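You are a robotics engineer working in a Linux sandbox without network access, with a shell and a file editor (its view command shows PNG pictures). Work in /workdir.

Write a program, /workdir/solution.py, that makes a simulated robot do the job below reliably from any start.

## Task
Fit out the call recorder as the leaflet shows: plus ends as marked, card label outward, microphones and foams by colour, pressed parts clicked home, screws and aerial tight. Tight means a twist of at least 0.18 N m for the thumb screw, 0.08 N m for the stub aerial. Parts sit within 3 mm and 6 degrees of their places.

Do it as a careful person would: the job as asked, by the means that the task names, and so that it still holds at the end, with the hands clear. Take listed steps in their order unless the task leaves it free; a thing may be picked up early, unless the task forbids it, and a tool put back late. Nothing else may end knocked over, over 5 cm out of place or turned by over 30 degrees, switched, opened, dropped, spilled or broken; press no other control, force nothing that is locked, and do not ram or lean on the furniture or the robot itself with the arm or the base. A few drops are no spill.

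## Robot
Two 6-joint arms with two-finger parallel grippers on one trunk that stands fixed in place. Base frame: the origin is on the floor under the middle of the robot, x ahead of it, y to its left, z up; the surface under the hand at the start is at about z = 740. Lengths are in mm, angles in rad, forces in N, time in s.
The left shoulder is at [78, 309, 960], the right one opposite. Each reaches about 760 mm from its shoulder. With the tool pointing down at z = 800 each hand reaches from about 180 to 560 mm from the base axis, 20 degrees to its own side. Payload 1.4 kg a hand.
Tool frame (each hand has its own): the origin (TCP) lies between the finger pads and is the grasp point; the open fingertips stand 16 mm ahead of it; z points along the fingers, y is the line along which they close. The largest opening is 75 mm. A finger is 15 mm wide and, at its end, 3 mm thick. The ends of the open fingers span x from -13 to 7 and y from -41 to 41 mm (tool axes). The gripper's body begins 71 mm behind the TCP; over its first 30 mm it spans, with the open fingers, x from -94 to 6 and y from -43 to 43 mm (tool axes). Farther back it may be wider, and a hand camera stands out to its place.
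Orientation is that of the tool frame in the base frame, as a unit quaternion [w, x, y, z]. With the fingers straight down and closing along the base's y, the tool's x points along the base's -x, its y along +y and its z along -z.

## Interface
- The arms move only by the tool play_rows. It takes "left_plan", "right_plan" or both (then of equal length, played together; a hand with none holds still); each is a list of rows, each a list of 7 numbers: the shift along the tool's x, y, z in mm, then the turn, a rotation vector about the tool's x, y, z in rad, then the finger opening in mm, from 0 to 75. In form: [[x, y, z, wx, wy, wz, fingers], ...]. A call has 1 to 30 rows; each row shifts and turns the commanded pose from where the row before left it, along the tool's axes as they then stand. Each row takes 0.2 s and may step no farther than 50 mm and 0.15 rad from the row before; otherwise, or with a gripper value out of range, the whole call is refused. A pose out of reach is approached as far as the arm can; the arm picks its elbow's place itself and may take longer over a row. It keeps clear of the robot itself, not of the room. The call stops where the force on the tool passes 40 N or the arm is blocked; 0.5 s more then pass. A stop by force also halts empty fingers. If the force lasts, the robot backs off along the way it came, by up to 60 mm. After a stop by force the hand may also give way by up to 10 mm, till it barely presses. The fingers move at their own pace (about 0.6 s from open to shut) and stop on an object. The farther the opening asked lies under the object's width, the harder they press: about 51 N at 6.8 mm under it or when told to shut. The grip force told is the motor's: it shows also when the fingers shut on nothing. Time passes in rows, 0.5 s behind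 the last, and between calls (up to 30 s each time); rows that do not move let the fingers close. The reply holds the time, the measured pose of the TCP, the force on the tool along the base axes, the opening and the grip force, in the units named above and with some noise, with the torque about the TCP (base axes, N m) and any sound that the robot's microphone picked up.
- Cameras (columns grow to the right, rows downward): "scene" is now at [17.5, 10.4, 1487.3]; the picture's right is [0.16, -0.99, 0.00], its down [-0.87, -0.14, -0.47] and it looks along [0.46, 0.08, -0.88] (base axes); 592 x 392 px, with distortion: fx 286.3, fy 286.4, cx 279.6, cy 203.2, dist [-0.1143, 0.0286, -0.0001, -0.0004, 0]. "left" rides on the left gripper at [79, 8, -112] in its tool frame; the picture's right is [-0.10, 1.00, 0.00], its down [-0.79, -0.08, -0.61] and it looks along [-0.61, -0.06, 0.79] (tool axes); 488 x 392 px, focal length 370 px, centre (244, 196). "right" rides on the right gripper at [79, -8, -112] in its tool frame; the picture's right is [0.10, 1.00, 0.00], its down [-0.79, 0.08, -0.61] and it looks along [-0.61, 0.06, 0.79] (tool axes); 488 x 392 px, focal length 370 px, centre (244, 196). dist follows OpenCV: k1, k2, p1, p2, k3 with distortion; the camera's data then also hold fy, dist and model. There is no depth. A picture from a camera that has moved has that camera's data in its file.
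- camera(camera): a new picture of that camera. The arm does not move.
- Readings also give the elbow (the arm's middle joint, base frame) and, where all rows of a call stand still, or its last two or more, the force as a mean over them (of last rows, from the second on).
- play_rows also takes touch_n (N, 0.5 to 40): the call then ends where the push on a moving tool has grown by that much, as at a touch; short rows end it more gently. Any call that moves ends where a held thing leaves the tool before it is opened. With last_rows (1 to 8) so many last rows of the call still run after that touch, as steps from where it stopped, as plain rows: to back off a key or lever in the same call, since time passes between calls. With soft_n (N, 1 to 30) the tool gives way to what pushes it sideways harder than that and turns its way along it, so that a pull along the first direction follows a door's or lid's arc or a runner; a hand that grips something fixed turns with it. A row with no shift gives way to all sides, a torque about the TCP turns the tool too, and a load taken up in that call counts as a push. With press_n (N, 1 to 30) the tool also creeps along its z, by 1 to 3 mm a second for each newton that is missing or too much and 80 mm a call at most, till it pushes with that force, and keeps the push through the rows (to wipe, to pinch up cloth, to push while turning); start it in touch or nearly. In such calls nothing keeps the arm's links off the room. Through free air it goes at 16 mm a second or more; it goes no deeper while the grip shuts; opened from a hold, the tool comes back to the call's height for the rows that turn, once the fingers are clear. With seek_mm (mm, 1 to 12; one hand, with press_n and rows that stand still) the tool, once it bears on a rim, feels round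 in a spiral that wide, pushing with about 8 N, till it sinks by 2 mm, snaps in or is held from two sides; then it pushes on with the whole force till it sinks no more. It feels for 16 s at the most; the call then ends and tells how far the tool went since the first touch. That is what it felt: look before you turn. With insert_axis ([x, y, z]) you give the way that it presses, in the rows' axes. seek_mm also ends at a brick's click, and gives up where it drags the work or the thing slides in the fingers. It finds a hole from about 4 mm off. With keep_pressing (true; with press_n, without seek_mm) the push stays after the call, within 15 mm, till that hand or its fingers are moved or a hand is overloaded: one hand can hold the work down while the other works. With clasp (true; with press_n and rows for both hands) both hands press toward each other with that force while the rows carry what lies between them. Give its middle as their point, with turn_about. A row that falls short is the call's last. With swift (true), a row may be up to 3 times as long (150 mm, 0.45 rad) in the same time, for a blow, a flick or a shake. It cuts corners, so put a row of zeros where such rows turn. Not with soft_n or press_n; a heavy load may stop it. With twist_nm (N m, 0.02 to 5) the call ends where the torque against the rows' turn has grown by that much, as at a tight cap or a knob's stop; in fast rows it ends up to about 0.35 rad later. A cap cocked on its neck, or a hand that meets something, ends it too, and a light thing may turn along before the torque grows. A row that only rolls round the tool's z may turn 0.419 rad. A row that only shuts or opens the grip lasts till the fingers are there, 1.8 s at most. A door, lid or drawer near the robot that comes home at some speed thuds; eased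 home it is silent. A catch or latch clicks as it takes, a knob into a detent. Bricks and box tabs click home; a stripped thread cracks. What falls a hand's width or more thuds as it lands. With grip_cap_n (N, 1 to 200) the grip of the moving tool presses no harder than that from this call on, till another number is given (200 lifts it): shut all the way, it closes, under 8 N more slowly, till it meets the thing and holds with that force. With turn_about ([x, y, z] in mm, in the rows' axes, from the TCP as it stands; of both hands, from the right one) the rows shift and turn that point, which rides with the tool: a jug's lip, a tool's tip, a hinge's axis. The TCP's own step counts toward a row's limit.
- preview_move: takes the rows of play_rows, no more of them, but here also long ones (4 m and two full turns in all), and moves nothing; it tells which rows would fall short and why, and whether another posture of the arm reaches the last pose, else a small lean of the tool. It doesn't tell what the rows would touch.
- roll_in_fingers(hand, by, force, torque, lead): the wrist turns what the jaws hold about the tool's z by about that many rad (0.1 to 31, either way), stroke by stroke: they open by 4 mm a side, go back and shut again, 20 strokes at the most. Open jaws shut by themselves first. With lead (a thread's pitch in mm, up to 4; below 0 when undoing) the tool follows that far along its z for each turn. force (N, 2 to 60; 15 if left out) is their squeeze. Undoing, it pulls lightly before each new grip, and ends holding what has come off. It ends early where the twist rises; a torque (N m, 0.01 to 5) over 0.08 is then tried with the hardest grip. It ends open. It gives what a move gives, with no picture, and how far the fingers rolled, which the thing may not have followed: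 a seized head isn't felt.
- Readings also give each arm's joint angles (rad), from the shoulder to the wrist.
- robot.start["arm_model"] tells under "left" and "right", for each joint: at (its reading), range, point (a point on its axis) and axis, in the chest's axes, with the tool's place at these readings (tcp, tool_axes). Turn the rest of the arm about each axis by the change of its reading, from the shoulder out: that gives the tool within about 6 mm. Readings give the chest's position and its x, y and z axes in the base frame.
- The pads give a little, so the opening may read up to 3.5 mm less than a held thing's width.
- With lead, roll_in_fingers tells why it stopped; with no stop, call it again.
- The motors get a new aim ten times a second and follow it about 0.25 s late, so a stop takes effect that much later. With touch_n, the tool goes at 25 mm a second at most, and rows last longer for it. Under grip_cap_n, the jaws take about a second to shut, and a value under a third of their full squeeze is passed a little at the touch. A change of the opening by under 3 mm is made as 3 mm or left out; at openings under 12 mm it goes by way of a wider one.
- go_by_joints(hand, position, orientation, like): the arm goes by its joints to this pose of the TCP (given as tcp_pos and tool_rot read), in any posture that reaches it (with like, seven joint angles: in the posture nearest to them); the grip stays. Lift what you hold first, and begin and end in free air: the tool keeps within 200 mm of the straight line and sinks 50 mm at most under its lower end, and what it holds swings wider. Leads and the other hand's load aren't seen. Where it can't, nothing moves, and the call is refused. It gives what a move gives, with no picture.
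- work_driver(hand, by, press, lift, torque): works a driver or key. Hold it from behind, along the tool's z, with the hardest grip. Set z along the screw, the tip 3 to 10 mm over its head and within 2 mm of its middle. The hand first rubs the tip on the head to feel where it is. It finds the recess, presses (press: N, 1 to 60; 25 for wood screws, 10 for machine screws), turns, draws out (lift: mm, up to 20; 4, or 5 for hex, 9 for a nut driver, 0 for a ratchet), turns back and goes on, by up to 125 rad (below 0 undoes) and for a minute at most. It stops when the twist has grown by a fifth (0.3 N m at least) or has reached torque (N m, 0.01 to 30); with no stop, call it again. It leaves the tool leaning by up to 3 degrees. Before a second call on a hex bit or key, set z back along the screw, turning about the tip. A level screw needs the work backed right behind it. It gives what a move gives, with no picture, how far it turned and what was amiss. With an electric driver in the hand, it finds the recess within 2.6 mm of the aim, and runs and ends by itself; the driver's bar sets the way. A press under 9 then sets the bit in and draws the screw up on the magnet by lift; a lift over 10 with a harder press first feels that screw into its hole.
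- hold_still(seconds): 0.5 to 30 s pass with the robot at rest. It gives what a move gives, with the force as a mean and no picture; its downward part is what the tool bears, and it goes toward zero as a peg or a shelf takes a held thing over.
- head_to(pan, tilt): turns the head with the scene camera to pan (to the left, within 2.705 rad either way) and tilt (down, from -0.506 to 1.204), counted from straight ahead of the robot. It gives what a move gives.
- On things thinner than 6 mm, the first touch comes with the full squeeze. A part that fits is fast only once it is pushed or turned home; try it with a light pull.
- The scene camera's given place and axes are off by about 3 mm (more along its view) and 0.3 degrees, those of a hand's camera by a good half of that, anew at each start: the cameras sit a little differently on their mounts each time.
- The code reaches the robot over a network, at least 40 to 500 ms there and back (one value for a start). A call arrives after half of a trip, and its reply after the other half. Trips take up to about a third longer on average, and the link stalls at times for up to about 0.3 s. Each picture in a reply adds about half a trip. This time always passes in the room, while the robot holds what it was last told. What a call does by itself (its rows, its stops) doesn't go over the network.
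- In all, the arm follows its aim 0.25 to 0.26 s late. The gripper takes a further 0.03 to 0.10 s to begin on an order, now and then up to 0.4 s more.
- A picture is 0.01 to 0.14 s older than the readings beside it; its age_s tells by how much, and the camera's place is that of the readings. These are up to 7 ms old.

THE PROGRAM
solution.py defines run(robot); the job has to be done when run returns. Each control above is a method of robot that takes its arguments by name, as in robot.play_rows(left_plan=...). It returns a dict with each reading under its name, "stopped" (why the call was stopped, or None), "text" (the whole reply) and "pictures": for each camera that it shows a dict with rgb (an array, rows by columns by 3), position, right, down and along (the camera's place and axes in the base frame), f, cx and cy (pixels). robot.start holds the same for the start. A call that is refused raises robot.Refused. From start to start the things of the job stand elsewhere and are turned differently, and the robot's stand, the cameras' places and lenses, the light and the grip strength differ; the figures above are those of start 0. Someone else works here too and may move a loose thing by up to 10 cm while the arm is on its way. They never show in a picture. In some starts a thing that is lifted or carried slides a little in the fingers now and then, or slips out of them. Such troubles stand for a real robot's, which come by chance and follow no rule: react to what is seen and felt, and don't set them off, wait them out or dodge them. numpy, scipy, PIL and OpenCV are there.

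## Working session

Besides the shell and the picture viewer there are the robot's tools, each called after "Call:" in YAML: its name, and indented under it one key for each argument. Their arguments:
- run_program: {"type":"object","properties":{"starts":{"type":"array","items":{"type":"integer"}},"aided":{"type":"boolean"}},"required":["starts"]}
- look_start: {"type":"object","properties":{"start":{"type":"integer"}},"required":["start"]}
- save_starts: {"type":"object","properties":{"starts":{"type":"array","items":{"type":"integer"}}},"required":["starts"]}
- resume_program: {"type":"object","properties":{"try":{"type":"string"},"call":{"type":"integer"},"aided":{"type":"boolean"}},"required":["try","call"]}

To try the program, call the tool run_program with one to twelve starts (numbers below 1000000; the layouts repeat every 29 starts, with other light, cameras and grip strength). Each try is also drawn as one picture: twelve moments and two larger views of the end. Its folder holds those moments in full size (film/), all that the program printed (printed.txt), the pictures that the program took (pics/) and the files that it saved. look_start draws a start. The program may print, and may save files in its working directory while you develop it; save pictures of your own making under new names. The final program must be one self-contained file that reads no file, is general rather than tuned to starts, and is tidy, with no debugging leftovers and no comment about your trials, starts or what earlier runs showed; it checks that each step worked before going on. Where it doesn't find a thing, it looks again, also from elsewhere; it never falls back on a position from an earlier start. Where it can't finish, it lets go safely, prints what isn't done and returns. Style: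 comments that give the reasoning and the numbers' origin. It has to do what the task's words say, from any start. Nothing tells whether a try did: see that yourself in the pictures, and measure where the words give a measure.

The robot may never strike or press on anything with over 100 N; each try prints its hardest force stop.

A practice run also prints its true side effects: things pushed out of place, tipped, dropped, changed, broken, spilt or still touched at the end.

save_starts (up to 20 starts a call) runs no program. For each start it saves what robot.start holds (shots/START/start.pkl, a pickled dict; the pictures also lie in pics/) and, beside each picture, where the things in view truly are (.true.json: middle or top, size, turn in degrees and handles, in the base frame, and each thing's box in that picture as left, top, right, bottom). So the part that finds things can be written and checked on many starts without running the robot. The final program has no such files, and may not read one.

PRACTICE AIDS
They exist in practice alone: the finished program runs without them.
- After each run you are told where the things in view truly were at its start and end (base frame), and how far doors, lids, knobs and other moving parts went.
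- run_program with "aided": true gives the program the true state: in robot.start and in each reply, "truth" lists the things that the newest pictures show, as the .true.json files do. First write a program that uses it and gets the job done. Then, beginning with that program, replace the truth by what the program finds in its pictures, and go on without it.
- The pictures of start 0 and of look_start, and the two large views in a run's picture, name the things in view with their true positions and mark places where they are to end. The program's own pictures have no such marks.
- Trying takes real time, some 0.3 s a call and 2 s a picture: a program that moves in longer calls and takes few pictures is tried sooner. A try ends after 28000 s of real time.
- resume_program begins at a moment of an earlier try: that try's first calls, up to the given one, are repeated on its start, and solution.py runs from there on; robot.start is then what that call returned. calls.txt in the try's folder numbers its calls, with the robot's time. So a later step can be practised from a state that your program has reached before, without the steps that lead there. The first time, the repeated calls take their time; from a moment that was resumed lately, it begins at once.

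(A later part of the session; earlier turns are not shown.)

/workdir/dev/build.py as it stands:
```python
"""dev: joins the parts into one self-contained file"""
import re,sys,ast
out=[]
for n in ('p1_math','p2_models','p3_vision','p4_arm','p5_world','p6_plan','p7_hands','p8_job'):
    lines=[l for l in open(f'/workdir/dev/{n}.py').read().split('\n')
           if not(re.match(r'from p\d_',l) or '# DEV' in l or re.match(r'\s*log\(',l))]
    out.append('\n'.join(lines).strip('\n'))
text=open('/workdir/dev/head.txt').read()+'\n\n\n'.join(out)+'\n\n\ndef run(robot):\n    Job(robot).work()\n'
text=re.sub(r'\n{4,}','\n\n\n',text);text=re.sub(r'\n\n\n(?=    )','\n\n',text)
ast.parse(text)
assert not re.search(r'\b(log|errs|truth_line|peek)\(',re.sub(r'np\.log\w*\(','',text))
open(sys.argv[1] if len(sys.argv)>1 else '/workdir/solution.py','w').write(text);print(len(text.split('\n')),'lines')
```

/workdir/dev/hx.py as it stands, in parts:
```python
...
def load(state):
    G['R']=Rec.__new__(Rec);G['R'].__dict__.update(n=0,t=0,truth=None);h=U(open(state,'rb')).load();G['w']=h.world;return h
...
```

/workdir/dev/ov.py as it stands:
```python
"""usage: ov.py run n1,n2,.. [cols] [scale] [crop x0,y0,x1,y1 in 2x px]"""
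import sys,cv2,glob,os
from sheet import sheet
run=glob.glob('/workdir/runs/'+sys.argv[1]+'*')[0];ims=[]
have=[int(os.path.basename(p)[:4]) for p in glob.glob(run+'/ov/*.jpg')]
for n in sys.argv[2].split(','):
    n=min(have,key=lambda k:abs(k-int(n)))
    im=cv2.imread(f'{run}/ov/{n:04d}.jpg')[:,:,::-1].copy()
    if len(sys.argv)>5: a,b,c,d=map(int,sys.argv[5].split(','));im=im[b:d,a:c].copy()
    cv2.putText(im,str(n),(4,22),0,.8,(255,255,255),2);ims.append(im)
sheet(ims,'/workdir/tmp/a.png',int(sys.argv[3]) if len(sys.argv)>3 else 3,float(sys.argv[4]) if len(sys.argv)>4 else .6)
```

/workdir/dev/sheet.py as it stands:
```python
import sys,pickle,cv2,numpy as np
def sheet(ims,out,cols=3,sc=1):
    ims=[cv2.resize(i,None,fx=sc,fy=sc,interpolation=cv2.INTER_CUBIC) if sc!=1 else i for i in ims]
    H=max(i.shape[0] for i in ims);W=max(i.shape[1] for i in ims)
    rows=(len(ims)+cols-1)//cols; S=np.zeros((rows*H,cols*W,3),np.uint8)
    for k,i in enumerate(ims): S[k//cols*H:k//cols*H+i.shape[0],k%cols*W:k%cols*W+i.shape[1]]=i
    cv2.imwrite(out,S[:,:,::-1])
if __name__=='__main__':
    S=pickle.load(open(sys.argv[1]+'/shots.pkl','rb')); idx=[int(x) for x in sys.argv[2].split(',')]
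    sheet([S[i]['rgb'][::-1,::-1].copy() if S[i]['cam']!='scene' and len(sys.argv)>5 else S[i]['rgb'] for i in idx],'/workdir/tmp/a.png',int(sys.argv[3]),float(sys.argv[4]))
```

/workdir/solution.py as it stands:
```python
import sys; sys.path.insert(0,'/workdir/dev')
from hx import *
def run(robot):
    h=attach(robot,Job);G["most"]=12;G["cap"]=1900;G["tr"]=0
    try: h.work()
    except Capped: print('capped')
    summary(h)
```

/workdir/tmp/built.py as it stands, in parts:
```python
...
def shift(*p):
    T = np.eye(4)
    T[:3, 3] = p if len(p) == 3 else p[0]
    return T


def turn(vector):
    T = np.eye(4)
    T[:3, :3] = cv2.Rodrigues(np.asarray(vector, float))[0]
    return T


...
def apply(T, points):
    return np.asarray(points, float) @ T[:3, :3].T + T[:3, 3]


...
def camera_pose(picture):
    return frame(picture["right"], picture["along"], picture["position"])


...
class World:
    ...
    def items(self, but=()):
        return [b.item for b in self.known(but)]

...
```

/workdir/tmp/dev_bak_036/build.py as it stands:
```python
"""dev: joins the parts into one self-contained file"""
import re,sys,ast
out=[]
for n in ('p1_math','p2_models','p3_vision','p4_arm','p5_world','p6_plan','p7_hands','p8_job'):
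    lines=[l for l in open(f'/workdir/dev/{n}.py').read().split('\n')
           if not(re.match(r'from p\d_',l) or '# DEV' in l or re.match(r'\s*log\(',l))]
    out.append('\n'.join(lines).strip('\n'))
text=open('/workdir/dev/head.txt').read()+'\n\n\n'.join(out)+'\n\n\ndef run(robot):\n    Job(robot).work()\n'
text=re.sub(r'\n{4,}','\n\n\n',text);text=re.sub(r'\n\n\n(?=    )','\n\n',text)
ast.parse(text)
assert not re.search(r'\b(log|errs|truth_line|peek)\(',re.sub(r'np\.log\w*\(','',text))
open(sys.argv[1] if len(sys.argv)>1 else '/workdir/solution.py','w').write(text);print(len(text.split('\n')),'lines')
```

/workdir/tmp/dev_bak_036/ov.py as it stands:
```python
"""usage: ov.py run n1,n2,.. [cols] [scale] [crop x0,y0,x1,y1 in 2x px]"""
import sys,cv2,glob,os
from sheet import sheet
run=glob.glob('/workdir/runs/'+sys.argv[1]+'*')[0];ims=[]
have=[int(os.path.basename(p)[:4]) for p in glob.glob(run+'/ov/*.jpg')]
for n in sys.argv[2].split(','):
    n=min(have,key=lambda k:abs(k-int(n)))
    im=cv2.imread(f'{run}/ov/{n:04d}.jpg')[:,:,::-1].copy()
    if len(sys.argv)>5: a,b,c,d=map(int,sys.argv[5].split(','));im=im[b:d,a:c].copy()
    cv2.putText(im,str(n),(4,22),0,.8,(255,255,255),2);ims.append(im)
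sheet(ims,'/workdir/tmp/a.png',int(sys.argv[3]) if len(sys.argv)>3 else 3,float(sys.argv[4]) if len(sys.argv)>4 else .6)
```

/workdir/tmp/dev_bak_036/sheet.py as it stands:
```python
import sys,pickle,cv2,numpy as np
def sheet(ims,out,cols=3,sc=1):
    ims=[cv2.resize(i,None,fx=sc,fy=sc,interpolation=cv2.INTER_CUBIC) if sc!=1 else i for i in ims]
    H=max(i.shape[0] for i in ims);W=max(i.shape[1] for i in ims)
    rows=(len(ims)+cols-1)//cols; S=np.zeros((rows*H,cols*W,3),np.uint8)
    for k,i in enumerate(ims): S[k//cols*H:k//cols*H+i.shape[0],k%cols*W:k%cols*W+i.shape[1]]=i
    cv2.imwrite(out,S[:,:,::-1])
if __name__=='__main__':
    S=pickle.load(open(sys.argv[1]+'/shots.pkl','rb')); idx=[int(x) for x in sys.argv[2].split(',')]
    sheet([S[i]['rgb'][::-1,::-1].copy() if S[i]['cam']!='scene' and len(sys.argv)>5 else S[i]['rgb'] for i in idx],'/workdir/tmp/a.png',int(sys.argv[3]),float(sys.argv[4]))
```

```bash
cd /workdir; awk -F'[][ ]' '{ if ($2>=964 && $2<=994) print }' runs/042_start1018/log.txt | grep -v "still" | cut -c1-150; python dev/ov.py 042_start1018 $(ls runs/042_start1018/ov | grep jpg | awk '$0>="0964" && $0<="0990"' | sed 's/.jpg//;s/^0*//' | tr '\n' ',' | sed 's/,$//') 2 0.6
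```

```text
[966 2069] look left [('red microphone', np.float64(0.69), np.float64(1.0))] ov/0966.jpg
[969 2073] look left [('red microphone', np.float64(0.63), np.float64(1.0))] ov/0969.jpg
[969 2073]    trim [ 3.08 -3.24  3.73 -6.87 -0.13  0.19] [ 0.  0.  0. -0.  0.  0.]
[969 2073]      move [2 5] [-18.37  -5.17]
[970 2076]    trim [-0.18  0.15 -3.09 10.11 17.12  3.27] [ 0.    2.11  0.   -0.    0.11  0.  ]
[971 2078]    trim [0.34 0.07 2.79 1.74 0.81 4.3 ] [ 0.    1.83  0.   -0.    0.09  0.  ]
[972 2080]    trim [  7.25  -4.86   2.11 -13.32 -21.45  -6.26] [ 0.    1.67  0.   -0.    0.08  0.  ]
[972 2080]      move [4] [-34.95]
[973 2081]    trim [  6.75  -4.62   1.61 -11.28 -19.46 -10.62] [ 0.    1.66  0.   -3.5   0.08  0.  ]
[973 2081]      move [4] [-32.33]
[974 2083]    trim [  6.75  -4.62   1.67 -10.99 -19.03 -10.61] [ 0.    1.66  0.   -6.99  0.08  0.  ]
[974 2083]      move [4] [-32.38]
[975 2084]    trim [  6.59  -4.51   1.6  -10.39 -17.89 -10.57] [  0.     1.65   0.   -10.48   0.08   0.  ]
[975 2084]      move [4] [-31.54]
[976 2086]    trim [  6.54  -4.61   1.56 -11.19 -18.08 -10.86] [  0.     1.65   0.   -13.95   0.08   0.  ]
[976 2086]      move [4] [-31.57]
[976 2086] at grip 0.0 [ 7.37 -1.66 -2.38 -0.    0.02 -0.01]
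[976 2086] !! Trying again: the fingers did not get round the red microphone
[979 2091] advance red microphone
[979 2091] ===== red microphone red microphone left 7.4 [ 0.51 -0.55 -0.66] [322.0, 119.0, 750.0] yaw 70.0 tilt 94
[983 2099] look left [('red microphone', np.float64(0.6), np.float64(0.99))] ov/0983.jpg
[988 2105] look left [('red microphone', np.float64(0.59), np.float64(1.0))] ov/0988.jpg
[988 2105]    trim [  4.97  -2.97   5.44  -8.87 -12.91  -0.34] [0. 0. 0. 0. 0. 0.]
[988 2105]      move [4] [-28.86]
[989 2107]    trim [-0.23  0.21  0.8   7.09 13.26  0.14] [0.   0.   0.   0.78 0.   0.  ]
[990 2109]    trim [-2.6   1.43  0.15  0.33  3.59  1.41] [0.  0.  0.  0.7 0.  0. ]
[990 2109]      move [4] [11.67]
[991 2110]    trim [ -0.01  -0.17   2.61  -7.87 -10.13   1.34] [ 0.    0.    0.   -0.97  0.    0.  ]
[992 2112]    trim [  7.23  -4.72   2.46  -9.05 -13.22   1.79] [ 0.    0.    0.   -0.79  0.    0.  ]
[992 2112]      move [3 4 6] [-25.7   14.65   4.08]
[993 2114]    trim [  6.65  -4.01   1.96  -7.19 -20.17  -2.98] [ 0.    0.   -3.5  -1.13  0.   -1.09]
[993 2114]      move [2 4] [ 26.86 -65.47]
[994 2115]    >> stopped in row 3 (left hand): the force on the tool passed its limit at 40 N (the readings are from after the stop); the commanded po
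[994 2115] at grip 0.0 [ 4.73 -1.32 -2.45  0.    0.01 -0.01]
[994 2115] !! Trying again: the fingers did not get round the red microphone
```

View /workdir/tmp/a.png

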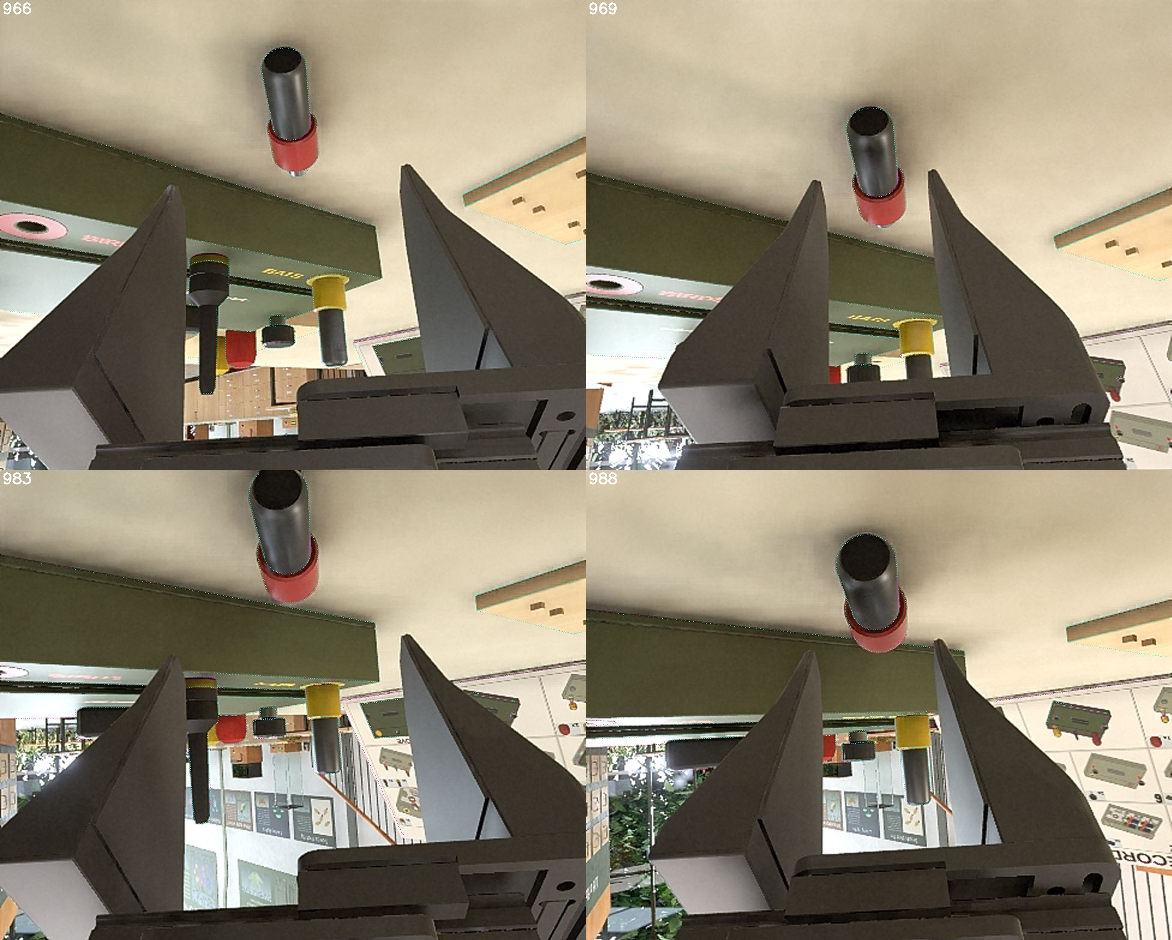

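```bash
cd /workdir; python dev/build.py; python dev/lint.py solution.py; wc solution.py; cp solution.py tmp/final_043.py; awk 'length>125' solution.py | wc -l; grep -n -i -E "#.*\b(trial|trials|runs|earlier|practice|debug|todo|dev|truth|start [0-9]|starts)\b" solution.py | cut -c1-170; grep -n -E "open\(|pickle|truth|log\(|imwrite|print\(" solution.py | cut -c1-150; sed -n 1,45p solution.py; tail -20 solution.py
```

```text
2885 lines
  2884  19991 153594 solution.py
0
173:# stands or is fitted, from its lowest point; a cell's runs from minus to plus.
180:# Places in the case: x runs along the deck toward the yellow socket, y toward the deck.
2733:            arm.load, arm.load_at = -3 * Z, GRASP       # a light push starts the thread
681:    return np.log1p(np.minimum(np.einsum("...i,...i", d, d), 50) / 3) + np.float32(np.log(np.linalg.det(cov) / 2e5) / 6)
2853:                print("Trying again:", trouble)
2880:        print("Not fitted: " + ", ".join(undone) if undone else "The recorder is fitted out.")
"""Fits out the call recorder: cells, card, drier, lid, thumb screws, aerial, microphones, foams.

The robot keeps one belief of where its hands and all things truly are, and mends it with each
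picture by fitting models of the things to the picture's edges. Each step plans a grip from that
belief, is checked by click, twist or eye, and is tried anew from a fresh look if it has failed.
"""
import copy
import itertools

import cv2
import numpy as np
from scipy.spatial.transform import Rotation

# ---------------------------------------------------------------- geometry
# Poses are 4 x 4 matrices, lengths are in mm and angles in rad.
X, Y, Z = np.eye(3)


def unit(v):
    v = np.asarray(v, float)
    return v / (np.linalg.norm(v, axis=-1, keepdims=True) + 1e-12)


def norm(v):
    return float(np.linalg.norm(v))


def shift(*p):
    T = np.eye(4)
    T[:3, 3] = p if len(p) == 3 else p[0]
    return T


def turn(vector):
    T = np.eye(4)
    T[:3, :3] = cv2.Rodrigues(np.asarray(vector, float))[0]
    return T


def frame(x, z, origin):
    """The pose with this z axis, and its x axis as near to x as can be."""
    z = unit(z)
    y = unit(np.cross(z, x))
    T = shift(origin)
    T[:3, :3] = np.array([np.cross(y, z), y, z]).T

    def prepare(self):
        """One step toward knowing where all things are and having the case within reach. Returns whether it is so."""
        self.locate()
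        return self.world.case.known and self.place_case()

    def work(self):
        """The whole job. Each step builds on those before it, so the work ends at one that can't be done."""
        if self.persist(self.survey, 4):
            self.persist(self.prepare, 12)
            for place in self.places:
                if not self.persist(lambda: self.advance(place), 24):
                    break
        self.persist(self.tidy, 4)
        undone = [place.name for place in self.places if place.part is None]
        print("Not fitted: " + ", ".join(undone) if undone else "The recorder is fitted out.")


def run(robot):
    Job(robot).work()
```

Call:
run_program:
  starts: [1025,1026,1027,1028,1029,1030,1031,1032,1033,1034,1035,1036]

```text
start 1025: the program ran to its end; ended at 1915 s after 1107 calls; force stops 0; side effects: none; picture: runs/043_start1025/film.png
truly, at the start (base frame, mm): recorder case middle [480.0, 60.0, 764.0], turned 10.0 degrees; drier canister middle [691.0, 172.0, 755.0], turned 28.0 degrees; recorder lid middle [732.0, 513.0, 760.0], turned -177.0 degrees; recorder cell middle [382.0, 531.0, 753.0], turned 131.0 degrees; recorder cell middle [516.0, 526.0, 753.0], turned -48.0 degrees; recorder cell middle [309.0, 141.0, 753.0], turned 58.0 degrees; memory card middle [480.0, 443.0, 765.0], turned -90.0 degrees; thumb screw middle [480.0, -205.0, 770.0], turned -90.0 degrees; thumb screw middle [600.0, -355.0, 752.0], turned -74.0 degrees; stub aerial middle [542.0, -250.0, 804.0], turned -90.0 degrees; red microphone middle [618.0, -84.0, 750.0], turned -94.0 degrees; yellow microphone middle [607.0, -189.0, 750.0], turned -90.0 degrees; red foam windshield middle [477.0, -85.0, 790.0], turned -90.0 degrees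; yellow foam windshield middle [477.0, -145.0, 790.0], turned -90.0 degrees; cell board middle [515.0, 365.0, 750.0], turned -90.0 degrees; drilled block middle [510.0, -175.0, 759.0], turned -90.0 degrees
truly, at the end (base frame, mm): recorder case middle [302.0, -48.0, 764.0], turned -90.0 degrees; recorder lid middle [281.0, -48.0, 782.0], turned -90.0 degrees; thumb screw middle [281.0, 54.0, 785.0], turned -128.0 degrees; thumb screw middle [281.0, -150.0, 785.0], turned 1.0 degrees; stub aerial middle [362.0, -48.0, 815.0], turned 141.0 degrees; red microphone middle [362.0, 37.0, 801.0], turned 137.0 degrees; red foam windshield middle [362.0, 37.0, 829.0], turned 155.0 degrees; yellow foam windshield middle [362.0, -133.0, 829.0], turned 119.0 degrees
The recorder is fitted out.

start 1026: the program ran to its end; ended at 2148 s after 1208 calls; force stops 0; side effects: none; picture: runs/043_start1026/film.png
truly, at the start (base frame, mm): recorder case middle [478.0, -50.0, 764.0], turned -90.0 degrees; drier canister middle [600.0, -11.0, 755.0], turned 70.0 degrees; recorder lid middle [691.0, 261.0, 760.0], turned -81.0 degrees; recorder cell middle [338.0, -102.0, 753.0], turned -154.0 degrees; recorder cell middle [299.0, -37.0, 753.0], turned -114.0 degrees; recorder cell middle [445.0, 404.0, 753.0], turned -1.0 degrees; recorder cell middle [456.0, 78.0, 753.0], turned 0.0 degrees; memory card middle [430.0, 293.0, 765.0], turned -90.0 degrees; thumb screw middle [355.0, -238.0, 753.0], turned -89.0 degrees; thumb screw middle [300.0, -416.0, 752.0], turned -136.0 degrees; stub aerial middle [492.0, -400.0, 804.0], turned -90.0 degrees; red microphone middle [565.0, -208.0, 750.0], turned -38.0 degrees; yellow microphone middle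 [584.0, -274.0, 750.0], turned -69.0 degrees; red foam windshield middle [427.0, -235.0, 790.0], turned -90.0 degrees; yellow foam windshield middle [427.0, -295.0, 790.0], turned -90.0 degrees; drilled block middle [460.0, -325.0, 759.0], turned -90.0 degrees
truly, at the end (base frame, mm): recorder case middle [302.0, -50.0, 764.0], turned -90.0 degrees; recorder lid middle [281.0, -51.0, 782.0], turned -90.0 degrees; thumb screw middle [281.0, 52.0, 785.0], turned -152.0 degrees; thumb screw middle [281.0, -152.0, 785.0], turned 27.0 degrees; stub aerial middle [362.0, -50.0, 815.0], turned 171.0 degrees; red microphone middle [362.0, 35.0, 801.0], turned 139.0 degrees; red foam windshield middle [362.0, 35.0, 829.0], turned 67.0 degrees; yellow foam windshield middle [362.0, -135.0, 829.0], turned 93.0 degrees
Trying again: stopped in row 29 (left hand): the held thing left the tool; the commanded pose is now the measured one
Trying again: stopped in row 23 (left hand): the held thing left the tool; the commanded pose is now the measured one
Trying again: stopped in row 18 (left hand): the held thing left the tool; the commanded pose is now the measured one
Trying again: stopped in row 1 (right hand): the held thing left the tool; the commanded pose is now the measured one
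Trying again: there is no room for the hand
The recorder is fitted out.

start 1027: the program ran to its end; ended at 2797 s after 1366 calls; force stops 0; side effects: none; picture: runs/043_start1027/film.png
truly, at the start (base frame, mm): recorder case middle [485.0, -133.0, 764.0], turned -92.0 degrees; drier canister middle [379.0, 113.0, 755.0], turned -132.0 degrees; recorder lid middle [667.0, 158.0, 760.0], turned -101.0 degrees; recorder cell middle [520.0, 215.0, 762.0], turned -120.0 degrees; recorder cell middle [678.0, -111.0, 753.0], turned -124.0 degrees; recorder cell middle [291.0, -63.0, 753.0], turned 51.0 degrees; recorder cell middle [328.0, -164.0, 753.0], turned 110.0 degrees; memory card middle [449.0, 196.0, 765.0], turned -92.0 degrees; thumb screw middle [424.0, -436.0, 770.0], turned -92.0 degrees; thumb screw middle [430.0, -530.0, 770.0], turned -27.0 degrees; stub aerial middle [484.0, -483.0, 804.0], turned -92.0 degrees; red microphone middle [551.0, -290.0, 750.0], turned -121.0 degrees; yellow microphone middle [573.0, -392.0, 750.0], turned 64.0 degrees; red foam windshield middle [426.0, -316.0, 790.0], turned -92.0 degrees; yellow foam windshield middle [424.0, -376.0, 790.0], turned -92.0 degrees; drilled block middle [455.0, -407.0, 759.0], turned -92.0 degrees
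truly, at the end (base frame, mm): recorder case middle [350.0, -96.0, 764.0], turned 166.0 degrees; recorder lid middle [354.0, -76.0, 782.0], turned 166.0 degrees; thumb screw middle [454.0, -101.0, 785.0], turned -123.0 degrees; thumb screw middle [256.0, -51.0, 785.0], turned 108.0 degrees; stub aerial middle [335.0, -155.0, 815.0], turned 81.0 degrees; red microphone middle [417.0, -175.0, 801.0], turned -175.0 degrees; red foam windshield middle [417.0, -175.0, 829.0], turned 115.0 degrees; yellow foam windshield middle [252.0, -134.0, 829.0], turned -94.0 degrees; drilled block middle [455.0, -407.0, 759.0], turned -93.0 degrees
Trying again: the fingers did not get round the screw 1
Trying again: the screw 1 did not find its way in
Trying again: the screw 1 did not find its way in
Trying again: the red microphone is not where it was
The recorder is fitted out.

start 1028: the program ran to its end; ended at 2531 s after 1276 calls; force stops 0; side effects: none; picture: runs/043_start1028/film.png
truly, at the start (base frame, mm): recorder case middle [481.0, -107.0, 764.0], turned -90.0 degrees; drier canister middle [609.0, -83.0, 755.0], turned -56.0 degrees; recorder lid middle [700.0, 248.0, 760.0], turned 32.0 degrees; recorder cell middle [324.0, -198.0, 753.0], turned -98.0 degrees; recorder cell middle [310.0, 8.0, 753.0], turned -94.0 degrees; recorder cell middle [455.0, 203.0, 762.0], turned -173.0 degrees; recorder cell middle [349.0, 76.0, 753.0], turned 56.0 degrees; memory card middle [438.0, 231.0, 765.0], turned -91.0 degrees; thumb screw middle [430.0, -405.0, 770.0], turned -90.0 degrees; thumb screw middle [305.0, -377.0, 753.0], turned 13.0 degrees; stub aerial middle [492.0, -450.0, 804.0], turned -90.0 degrees; red microphone middle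 [556.0, -266.0, 750.0], turned -94.0 degrees; yellow microphone middle [567.0, -324.0, 750.0], turned -117.0 degrees; red foam windshield middle [427.0, -285.0, 790.0], turned -90.0 degrees; yellow foam windshield middle [427.0, -345.0, 790.0], turned -90.0 degrees; drilled block middle [460.0, -375.0, 759.0], turned -90.0 degrees
truly, at the end (base frame, mm): recorder case middle [338.0, -138.0, 764.0], turned 164.0 degrees; drier canister middle [273.0, -123.0, 761.0], turned 33.0 degrees; recorder lid middle [343.0, -118.0, 782.0], turned 164.0 degrees; recorder cell middle [392.0, -155.0, 762.0], turned 165.0 degrees; recorder cell middle [404.0, -111.0, 762.0], turned 164.0 degrees; recorder cell middle [343.0, -94.0, 762.0], turned 164.0 degrees; recorder cell middle [331.0, -138.0, 762.0], turned 164.0 degrees; memory card middle [287.0, -76.0, 762.0], turned 165.0 degrees; thumb screw middle [442.0, -145.0, 785.0], turned 60.0 degrees; thumb screw middle [245.0, -91.0, 785.0], turned 33.0 degrees; stub aerial middle [322.0, -196.0, 815.0], turned -109.0 degrees; red microphone middle [404.0, -219.0, 801.0], turned -130.0 degrees; yellow microphone middle [240.0, -173.0, 801.0], turned -74.0 degrees; red foam windshield middle [404.0, -219.0, 829.0], turned -85.0 degrees; yellow foam windshield middle [240.0, -173.0, 829.0], turned 61.0 degrees
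Trying again: the fingers did not get round the cell 4
Trying again: the card has missed its slot
Trying again: the fingers shut to 31.4 mm on the aerial
Trying again: the red microphone did not find its way in
The recorder is fitted out.

start 1029: the program ran to its end; ended at 2570 s after 1392 calls; force stops 0; side effects: none; picture: runs/043_start1029/film.png
truly, at the start (base frame, mm): recorder case middle [629.0, -104.0, 764.0], turned -115.0 degrees; drier canister middle [536.0, 172.0, 764.0], turned -19.0 degrees; recorder lid middle [665.0, 196.0, 760.0], turned -104.0 degrees; recorder cell middle [352.0, -38.0, 753.0], turned 53.0 degrees; recorder cell middle [318.0, 176.0, 753.0], turned 5.0 degrees; recorder cell middle [404.0, -112.0, 753.0], turned -40.0 degrees; recorder cell middle [344.0, 225.0, 753.0], turned 170.0 degrees; memory card middle [439.0, 241.0, 765.0], turned -92.0 degrees; thumb screw middle [246.0, -327.0, 753.0], turned -125.0 degrees; thumb screw middle [387.0, -479.0, 752.0], turned 162.0 degrees; stub aerial middle [500.0, -455.0, 804.0], turned -84.0 degrees; red microphone middle [580.0, -296.0, 750.0], turned -121.0 degrees; yellow microphone middle [544.0, -411.0, 750.0], turned 2.0 degrees; red foam windshield middle [418.0, -298.0, 790.0], turned -84.0 degrees; yellow foam windshield middle [424.0, -358.0, 790.0], turned -84.0 degrees; drilled block middle [460.0, -384.0, 759.0], turned -84.0 degrees
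truly, at the end (base frame, mm): recorder case middle [375.0, -120.0, 764.0], turned 165.0 degrees; recorder lid middle [380.0, -100.0, 782.0], turned 165.0 degrees; thumb screw middle [282.0, -74.0, 785.0], turned -3.0 degrees; thumb screw middle [479.0, -126.0, 785.0], turned 9.0 degrees; stub aerial middle [360.0, -178.0, 815.0], turned -120.0 degrees; red microphone middle [442.0, -200.0, 801.0], turned 122.0 degrees; red foam windshield middle [442.0, -200.0, 829.0], turned 113.0 degrees; yellow foam windshield middle [278.0, -157.0, 829.0], turned 108.0 degrees
Trying again: the cell 1 is not where it was
Trying again: the cell 3 or the case is not where it was
Trying again: the cell 3 did not go down into its place
Trying again: the drier did not find its way in
Trying again: stopped in row 27 (left hand): the held thing left the tool; the commanded pose is now the measured one
The recorder is fitted out.

start 1030: the program ran to its end; ended at 1816 s after 1041 calls; force stops 0; side effects: none; picture: runs/043_start1030/film.png
truly, at the start (base frame, mm): recorder case middle [480.0, 72.0, 764.0], turned -91.0 degrees; drier canister middle [488.0, 245.0, 764.0], turned -168.0 degrees; recorder lid middle [687.0, 360.0, 760.0], turned -106.0 degrees; recorder cell middle [371.0, 358.0, 753.0], turned 163.0 degrees; recorder cell middle [408.0, 467.0, 753.0], turned -142.0 degrees; recorder cell middle [258.0, 95.0, 753.0], turned 77.0 degrees; recorder cell middle [623.0, 152.0, 753.0], turned -124.0 degrees; memory card middle [430.0, 393.0, 765.0], turned -90.0 degrees; thumb screw middle [337.0, -168.0, 753.0], turned -53.0 degrees; thumb screw middle [397.0, -312.0, 752.0], turned 163.0 degrees; stub aerial middle [549.0, -344.0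, 804.0], turned -91.0 degrees; red microphone middle [550.0, -179.0, 790.0], turned -91.0 degrees; yellow microphone middle [610.0, -232.0, 750.0], turned -8.0 degrees; red foam windshield middle [487.0, -178.0, 790.0], turned -91.0 degrees; yellow foam windshield middle [486.0, -238.0, 790.0], turned -91.0 degrees; cell board middle [465.0, 315.0, 750.0], turned -90.0 degrees
truly, at the end (base frame, mm): recorder case middle [376.0, -6.0, 764.0], turned 60.0 degrees; recorder lid middle [394.0, -17.0, 782.0], turned 60.0 degrees; thumb screw middle [445.0, 72.0, 785.0], turned -158.0 degrees; thumb screw middle [343.0, -104.0, 785.0], turned 17.0 degrees; stub aerial middle [324.0, 24.0, 815.0], turned -29.0 degrees; yellow microphone middle [367.0, 98.0, 801.0], turned -172.0 degrees; red foam windshield middle [282.0, -49.0, 829.0], turned 133.0 degrees; yellow foam windshield middle [367.0, 98.0, 829.0], turned -67.0 degrees
The recorder is fitted out.

start 1031: the program ran to its end; ended at 2320 s after 1292 calls; force stops 0; side effects: none; picture: runs/043_start1031/film.png
truly, at the start (base frame, mm): recorder case middle [528.0, -6.0, 764.0], turned -89.0 degrees; drier canister middle [575.0, 297.0, 764.0], turned 158.0 degrees; recorder lid middle [723.0, 128.0, 760.0], turned 99.0 degrees; recorder cell middle [387.0, -57.0, 753.0], turned -79.0 degrees; recorder cell middle [406.0, 303.0, 753.0], turned -73.0 degrees; recorder cell middle [481.0, 451.0, 753.0], turned -169.0 degrees; recorder cell middle [679.0, 298.0, 753.0], turned -150.0 degrees; memory card middle [485.0, 371.0, 765.0], turned -92.0 degrees; thumb screw middle [470.0, -310.0, 770.0], turned -92.0 degrees; thumb screw middle [382.0, -355.0, 753.0], turned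 -178.0 degrees; red microphone middle [615.0, -189.0, 750.0], turned -155.0 degrees; yellow microphone middle [532.0, -253.0, 790.0], turned -92.0 degrees; red foam windshield middle [471.0, -190.0, 790.0], turned -92.0 degrees; yellow foam windshield middle [469.0, -250.0, 790.0], turned -92.0 degrees; drilled block middle [501.0, -281.0, 759.0], turned -92.0 degrees; cell board middle [517.0, 291.0, 750.0], turned -92.0 degrees
truly, at the end (base frame, mm): recorder case middle [370.0, 81.0, 764.0], turned 180.0 degrees; recorder lid middle [369.0, 102.0, 782.0], turned 180.0 degrees; thumb screw middle [472.0, 102.0, 785.0], turned 123.0 degrees; thumb screw middle [268.0, 103.0, 785.0], turned -9.0 degrees; stub aerial middle [370.0, 21.0, 815.0], turned -72.0 degrees; red microphone middle [455.0, 21.0, 801.0], turned -82.0 degrees; yellow microphone middle [285.0, 22.0, 801.0], turned -61.0 degrees; red foam windshield middle [455.0, 21.0, 829.0], turned -96.0 degrees; yellow foam windshield middle [285.0, 22.0, 829.0], turned 157.0 degrees
Trying again: the drier did not find its way in
Trying again: the drier did not find its way in
Trying again: stopped in row 10 (left hand): the held thing left the tool; the commanded pose is now the measured one
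The recorder is fitted out.

start 1032: the program ran to its end; ended at 2779 s after 1357 calls; force stops 0; side effects: none; picture: runs/043_start1032/film.png
truly, at the start (base frame, mm): recorder case middle [408.0, -202.0, 764.0], turned 161.0 degrees; drier canister middle [278.0, 47.0, 755.0], turned 167.0 degrees; recorder lid middle [683.0, 171.0, 760.0], turned 92.0 degrees; recorder cell middle [713.0, -27.0, 753.0], turned 110.0 degrees; recorder cell middle [687.0, -259.0, 753.0], turned -15.0 degrees; recorder cell middle [553.0, 109.0, 762.0], turned 142.0 degrees; recorder cell middle [441.0, 216.0, 753.0], turned 30.0 degrees; memory card middle [475.0, 124.0, 765.0], turned -89.0 degrees; thumb screw middle [414.0, -497.0, 752.0], turned 134.0 degrees; thumb screw middle [343.0, -599.0, 752.0], turned -159.0 degrees; red microphone middle [592.0, -352.0, 750.0], turned -10.0 degrees; yellow microphone middle [596.0, -483.0, 750.0], turned 8.0 degrees; red foam windshield middle [468.0, -374.0, 790.0], turned -93.0 degrees; yellow foam windshield middle [465.0, -434.0, 790.0], turned -93.0 degrees; drilled block middle [497.0, -465.0, 759.0], turned -93.0 degrees; cell board middle [511.0, 47.0, 750.0], turned -89.0 degrees
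truly, at the end (base frame, mm): recorder case middle [405.0, -202.0, 764.0], turned 162.0 degrees; recorder lid middle [411.0, -182.0, 782.0], turned 162.0 degrees; thumb screw middle [508.0, -214.0, 785.0], turned -8.0 degrees; thumb screw middle [314.0, -150.0, 785.0], turned 19.0 degrees; stub aerial middle [386.0, -258.0, 815.0], turned -14.0 degrees; red microphone middle [466.0, -285.0, 801.0], turned -151.0 degrees; yellow microphone middle [305.0, -232.0, 801.0], turned -84.0 degrees; red foam windshield middle [466.0, -285.0, 829.0], turned 110.0 degrees; yellow foam windshield middle [305.0, -232.0, 829.0], turned -68.0 degrees
Trying again: stopped in row 26 (right hand): the held thing left the tool; the commanded pose is now the measured one
Trying again: stopped in row 19 (right hand): the held thing left the tool; the commanded pose is now the measured one
Trying again: the fingers shut to 24.8 mm on the red microphone
The recorder is fitted out.

start 1033: the program ran to its end; ended at 2482 s after 1324 calls; force stops 0; side effects: none; picture: runs/043_start1033/film.png
truly, at the start (base frame, mm): recorder case middle [566.0, 107.0, 764.0], turned -94.0 degrees; drier canister middle [471.0, 533.0, 755.0], turned 48.0 degrees; recorder lid middle [765.0, 471.0, 760.0], turned 22.0 degrees; recorder cell middle [368.0, 379.0, 753.0], turned 80.0 degrees; recorder cell middle [442.0, 293.0, 758.0], turned -178.0 degrees; recorder cell middle [713.0, 150.0, 753.0], turned 90.0 degrees; recorder cell middle [393.0, 89.0, 753.0], turned -18.0 degrees; memory card middle [503.0, 445.0, 765.0], turned -93.0 degrees; thumb screw middle [377.0, -162.0, 752.0], turned -148.0 degrees; thumb screw middle [393.0, -341.0, 752.0], turned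 -129.0 degrees; stub aerial middle [542.0, -250.0, 804.0], turned -90.0 degrees; red microphone middle [543.0, -41.0, 750.0], turned -61.0 degrees; yellow microphone middle [585.0, -146.0, 750.0], turned -29.0 degrees; red foam windshield middle [477.0, -85.0, 790.0], turned -90.0 degrees; yellow foam windshield middle [477.0, -145.0, 790.0], turned -90.0 degrees; drilled block middle [510.0, -175.0, 759.0], turned -90.0 degrees
truly, at the end (base frame, mm): recorder case middle [303.0, 1.0, 764.0], turned -90.0 degrees; recorder lid middle [282.0, 1.0, 782.0], turned -89.0 degrees; thumb screw middle [281.0, 103.0, 785.0], turned -178.0 degrees; thumb screw middle [283.0, -101.0, 785.0], turned -6.0 degrees; stub aerial middle [363.0, 2.0, 815.0], turned 166.0 degrees; red microphone middle [362.0, 87.0, 801.0], turned -165.0 degrees; yellow microphone middle [364.0, -83.0, 801.0], turned 130.0 degrees; red foam windshield middle [362.0, 87.0, 829.0], turned -49.0 degrees; yellow foam windshield middle [364.0, -83.0, 829.0], turned 115.0 degrees
Trying again: the fingers shut to 51.5 mm on the cell 2
Trying again: stopped in row 30 (right hand): the held thing left the tool; the commanded pose is now the measured one
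The recorder is fitted out.

start 1034: the program ran to its end; ended at 2021 s after 1117 calls; force stops 0; side effects: none; picture: runs/043_start1034/film.png
truly, at the start (base frame, mm): recorder case middle [610.0, 62.0, 764.0], turned 7.0 degrees; drier canister middle [262.0, 142.0, 755.0], turned 74.0 degrees; recorder lid middle [630.0, 334.0, 760.0], turned -77.0 degrees; recorder cell middle [405.0, -17.0, 753.0], turned 24.0 degrees; recorder cell middle [425.0, 350.0, 762.0], turned -9.0 degrees; recorder cell middle [317.0, 332.0, 753.0], turned 7.0 degrees; recorder cell middle [382.0, 113.0, 753.0], turned 57.0 degrees; memory card middle [421.0, 380.0, 765.0], turned -90.0 degrees; thumb screw middle [513.0, -285.0, 770.0], turned -100.0 degrees; thumb screw middle [251.0, -296.0, 753.0], turned 155.0 degrees; stub aerial middle [566.0, -340.0, 804.0], turned -100.0 degrees; red microphone middle [657.0, -173.0, 750.0], turned -23.0 degrees; yellow microphone middle [622.0, -269.0, 750.0], turned -31.0 degrees; red foam windshield middle [532.0, -166.0, 790.0], turned -100.0 degrees; yellow foam windshield middle [521.0, -225.0, 790.0], turned -100.0 degrees; cell board middle [455.0, 302.0, 750.0], turned -90.0 degrees
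truly, at the end (base frame, mm): recorder case middle [309.0, -45.0, 764.0], turned -90.0 degrees; recorder lid middle [288.0, -45.0, 782.0], turned -90.0 degrees; thumb screw middle [289.0, 57.0, 785.0], turned -119.0 degrees; thumb screw middle [287.0, -147.0, 785.0], turned 26.0 degrees; stub aerial middle [369.0, -45.0, 815.0], turned 140.0 degrees; red microphone middle [369.0, 40.0, 801.0], turned 84.0 degrees; red foam windshield middle [369.0, 40.0, 829.0], turned -85.0 degrees; yellow foam windshield middle [368.0, -130.0, 829.0], turned -93.0 degrees
Trying again: the cell 3 is not where it was
Trying again: the yellow microphone is out of reach
The recorder is fitted out.

start 1035: the program ran to its end; ended at 2040 s after 1141 calls; force stops 0; side effects: none; picture: runs/043_start1035/film.png
truly, at the start (base frame, mm): recorder case middle [528.0, 94.0, 764.0], turned -79.0 degrees; recorder lid middle [723.0, 232.0, 760.0], turned 85.0 degrees; recorder cell middle [614.0, 298.0, 753.0], turned -101.0 degrees; recorder cell middle [367.0, 193.0, 753.0], turned -28.0 degrees; recorder cell middle [550.0, 543.0, 753.0], turned -22.0 degrees; recorder cell middle [349.0, 283.0, 753.0], turned 83.0 degrees; memory card middle [480.0, 443.0, 765.0], turned -90.0 degrees; thumb screw middle [339.0, -73.0, 749.0], turned -135.0 degrees; thumb screw middle [379.0, -305.0, 752.0], turned -130.0 degrees; stub aerial middle [546.0, -283.0, 804.0], turned -83.0 degrees; red microphone middle [628.0, -105.0, 750.0], turned 77.0 degrees; yellow microphone middle [531.0, -179.0, 790.0], turned -83.0 degrees; red foam windshield middle [462.0, -127.0, 790.0], turned -83.0 degrees; yellow foam windshield middle [469.0, -187.0, 790.0], turned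 -83.0 degrees; cell board middle [515.0, 365.0, 750.0], turned -90.0 degrees; drilled block middle [505.0, -213.0, 759.0], turned -83.0 degrees
truly, at the end (base frame, mm): recorder case middle [313.0, -29.0, 764.0], turned 90.0 degrees; recorder lid middle [334.0, -28.0, 782.0], turned 90.0 degrees; thumb screw middle [333.0, 73.0, 785.0], turned -169.0 degrees; thumb screw middle [334.0, -131.0, 785.0], turned 22.0 degrees; stub aerial middle [253.0, -29.0, 815.0], turned 58.0 degrees; red microphone middle [253.0, -114.0, 801.0], turned -59.0 degrees; yellow microphone middle [252.0, 56.0, 801.0], turned -32.0 degrees; red foam windshield middle [253.0, -114.0, 829.0], turned 164.0 degrees; yellow foam windshield middle [252.0, 56.0, 829.0], turned -48.0 degrees
Trying again: stopped in row 22 (right hand): the held thing left the tool; the commanded pose is now the measured one
Trying again: stopped in row 18 (right hand): the held thing left the tool; the commanded pose is now the measured one
The recorder is fitted out.

start 1036: the program ran to its end; ended at 2049 s after 1180 calls; force stops 0; side effects: none; picture: runs/043_start1036/film.png
truly, at the start (base frame, mm): recorder case middle [561.0, -41.0, 764.0], turned -1.0 degrees; drier canister middle [386.0, 337.0, 755.0], turned -100.0 degrees; recorder lid middle [724.0, 234.0, 760.0], turned -82.0 degrees; recorder cell middle [612.0, 100.0, 753.0], turned 83.0 degrees; recorder cell middle [511.0, 273.0, 762.0], turned 106.0 degrees; recorder cell middle [554.0, 92.0, 753.0], turned 90.0 degrees; recorder cell middle [341.0, 170.0, 753.0], turned -142.0 degrees; memory card middle [430.0, 293.0, 765.0], turned -90.0 degrees; thumb screw middle [358.0, -320.0, 770.0],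 turned -109.0 degrees; thumb screw middle [466.0, -525.0, 753.0], turned -86.0 degrees; stub aerial middle [402.0, -383.0, 804.0], turned -109.0 degrees; red microphone middle [571.0, -280.0, 750.0], turned -108.0 degrees; red foam windshield middle [395.0, -206.0, 790.0], turned -109.0 degrees; yellow foam windshield middle [375.0, -263.0, 790.0], turned -109.0 degrees; drilled block middle [396.0, -302.0, 759.0], turned -109.0 degrees; cell board middle [465.0, 215.0, 750.0], turned -90.0 degrees
truly, at the end (base frame, mm): recorder case middle [348.0, -53.0, 764.0], turned 0.0 degrees; recorder lid middle [347.0, -75.0, 782.0], turned 0.0 degrees; thumb screw middle [246.0, -75.0, 785.0], turned 38.0 degrees; thumb screw middle [450.0, -74.0, 785.0], turned -45.0 degrees; stub aerial middle [348.0, 7.0, 815.0], turned 68.0 degrees; red microphone middle [263.0, 6.0, 801.0], turned 85.0 degrees; yellow microphone middle [433.0, 7.0, 801.0], turned -113.0 degrees; red foam windshield middle [263.0, 6.0, 829.0], turned -80.0 degrees; yellow foam windshield middle [433.0, 7.0, 829.0], turned -64.0 degrees
Trying again: the card did not go down into its place
Trying again: the card has missed its slot
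Trying again: the lid is not where it was
The recorder is fitted out.
```

```bash
cd /workdir; cmp solution.py tmp/final_043.py && echo same; ls runs/043_start1025 | head; ls runs/043_start1025/pics | head -6; ls runs/043_start1025/pics | wc -l; cat runs/043_start1025/pics/$(ls runs/043_start1025/pics | grep json | sed -n 8p) | head -c 600; grep -n "^RING\|^SLOT\|^CRADLES\|^STUD\|RING =\|RING,\|SLOT" solution.py | head -5
cat > tmp/inside.py <<'E'
import sys,glob,json,cv2,numpy as np
sys.path.insert(0,'/workdir'); import solution as S
END={1025:(302,-48,-90),1026:(302,-50,-90),1027:(350,-96,166),1028:(338,-138,164),1029:(375,-120,165),1030:(376,-6,60),1031:(370,81,180),1032:(405,-202,162),1033:(303,1,-90),1034:(309,-45,-90),1035:(313,-29,90),1036:(348,-53,0)}
tiles=[]
for s,(x,y,a) in END.items():
    T=S.shift(x,y,740)@S.turn(np.radians(a)*S.Z); cand=[]
    for f in sorted(glob.glob(f'runs/043_start{s}/pics/*.png'),key=lambda f:int(f.split('/')[-1].split('_')[0])):
        if 'scene' in f: continue
        c=json.load(open(f[:-3]+'json')); p=np.array(c['position'])
        d=S.apply(T,np.array([*S.RING,22.]))-p; z=d@c['along']
        if z<60 or z>260: continue
        u,v=int(c['cx']+c['f']*(d@c['right'])/z),int(c['cy']+c['f']*(d@c['down'])/z)
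        if not(130<u<360 and 40<v<300): continue
        im=cv2.imread(f); w=im[max(v-60,0):v+60,u-60:u+60].astype(int)
        orange=((w[...,2]>1.35*w[...,1])&(w[...,1]>1.4*w[...,0])&(w[...,2]>90)).sum()
        if orange>60: cand.append((f,orange))
    print(s,[(f.split('/')[-1],o) for f,o in cand[-4:]])
    im=cv2.imread(cand[-1][0]) if cand else np.zeros((392,488,3),np.uint8)
    cv2.putText(im,str(s),(5,25),0,0.8,(255,255,255),2); tiles.append(im)
cv2.imwrite('tmp/a.png',np.vstack([np.hstack(tiles[i:i+4]) for i in (0,4,8)]))
E
python tmp/inside.py
```

```text
same
calls.txt
film
film.png
pics
printed.txt
solution.py
000_left.json
000_left.png
000_right.json
000_right.png
000_scene.json
000_scene.png
304
{"position": [484.9, 68.1, 1049.4], "right": [0.4541, -0.7163, 0.5299], "down": [-0.8608, -0.1993, 0.4683], "along": [-0.2298, -0.6688, -0.7071], "f": 369.7, "cx": 244.0, "cy": 196.0, "age_s": 0.044}182:CRADLES = [(-56, 2), (-56, -44), (8, 2), (8, -44)]
183:SLOT, RING, STUD = (66, -46), (66, 2), (0, 60.3)
2306:        self.places += [Place("card", [w.card], w.case, shift(*SLOT, FLOOR), 11, (4, 0.8), 5, 32, True),
2307:                        Place("drier", [w.drier], w.case, shift(*RING, FLOOR), 9, 1.2, 0, 8),
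1025 [('366_left.png', np.int64(251)), ('898_right.png', np.int64(96)), ('919_right.png', np.int64(130)), ('1146_right.png', np.int64(61))]
1026 [('1238_right.png', np.int64(119)), ('1240_right.png', np.int64(100)), ('1247_right.png', np.int64(117)), ('1249_right.png', np.int64(62))]
1027 [('446_left.png', np.int64(196)), ('448_left.png', np.int64(215)), ('1408_right.png', np.int64(83)), ('1413_right.png', np.int64(65))]
1028 [('391_right.png', np.int64(1888)), ('395_right.png', np.int64(1176)), ('407_right.png', np.int64(1296)), ('990_right.png', np.int64(74))]
1029 [('1420_right.png', np.int64(486)), ('1426_right.png', np.int64(603)), ('1428_right.png', np.int64(627)), ('1437_right.png', np.int64(423))]
1030 [('238_left.png', np.int64(414)), ('242_left.png', np.int64(451)), ('257_left.png', np.int64(367)), ('338_left.png', np.int64(328))]
1031 [('1323_right.png', np.int64(441)), ('1327_right.png', np.int64(166)), ('1332_right.png', np.int64(75)), ('1343_right.png', np.int64(1012))]
1032 [('392_right.png', np.int64(61)), ('463_right.png', np.int64(451)), ('467_right.png', np.int64(274))]
1033 [('459_left.png', np.int64(262)), ('532_left.png', np.int64(590)), ('536_left.png', np.int64(463)), ('551_left.png', np.int64(92))]
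1034 [('283_left.png', np.int64(204)), ('298_left.png', np.int64(149)), ('379_right.png', np.int64(329)), ('383_right.png', np.int64(446))]
1035 [('980_right.png', np.int64(279)), ('984_right.png', np.int64(182)), ('1177_right.png', np.int64(860)), ('1183_right.png', np.int64(1089))]
1036 [('227_left.png', np.int64(675)), ('368_right.png', np.int64(174)), ('385_right.png', np.int64(159)), ('406_left.png', np.int64(552))]
```

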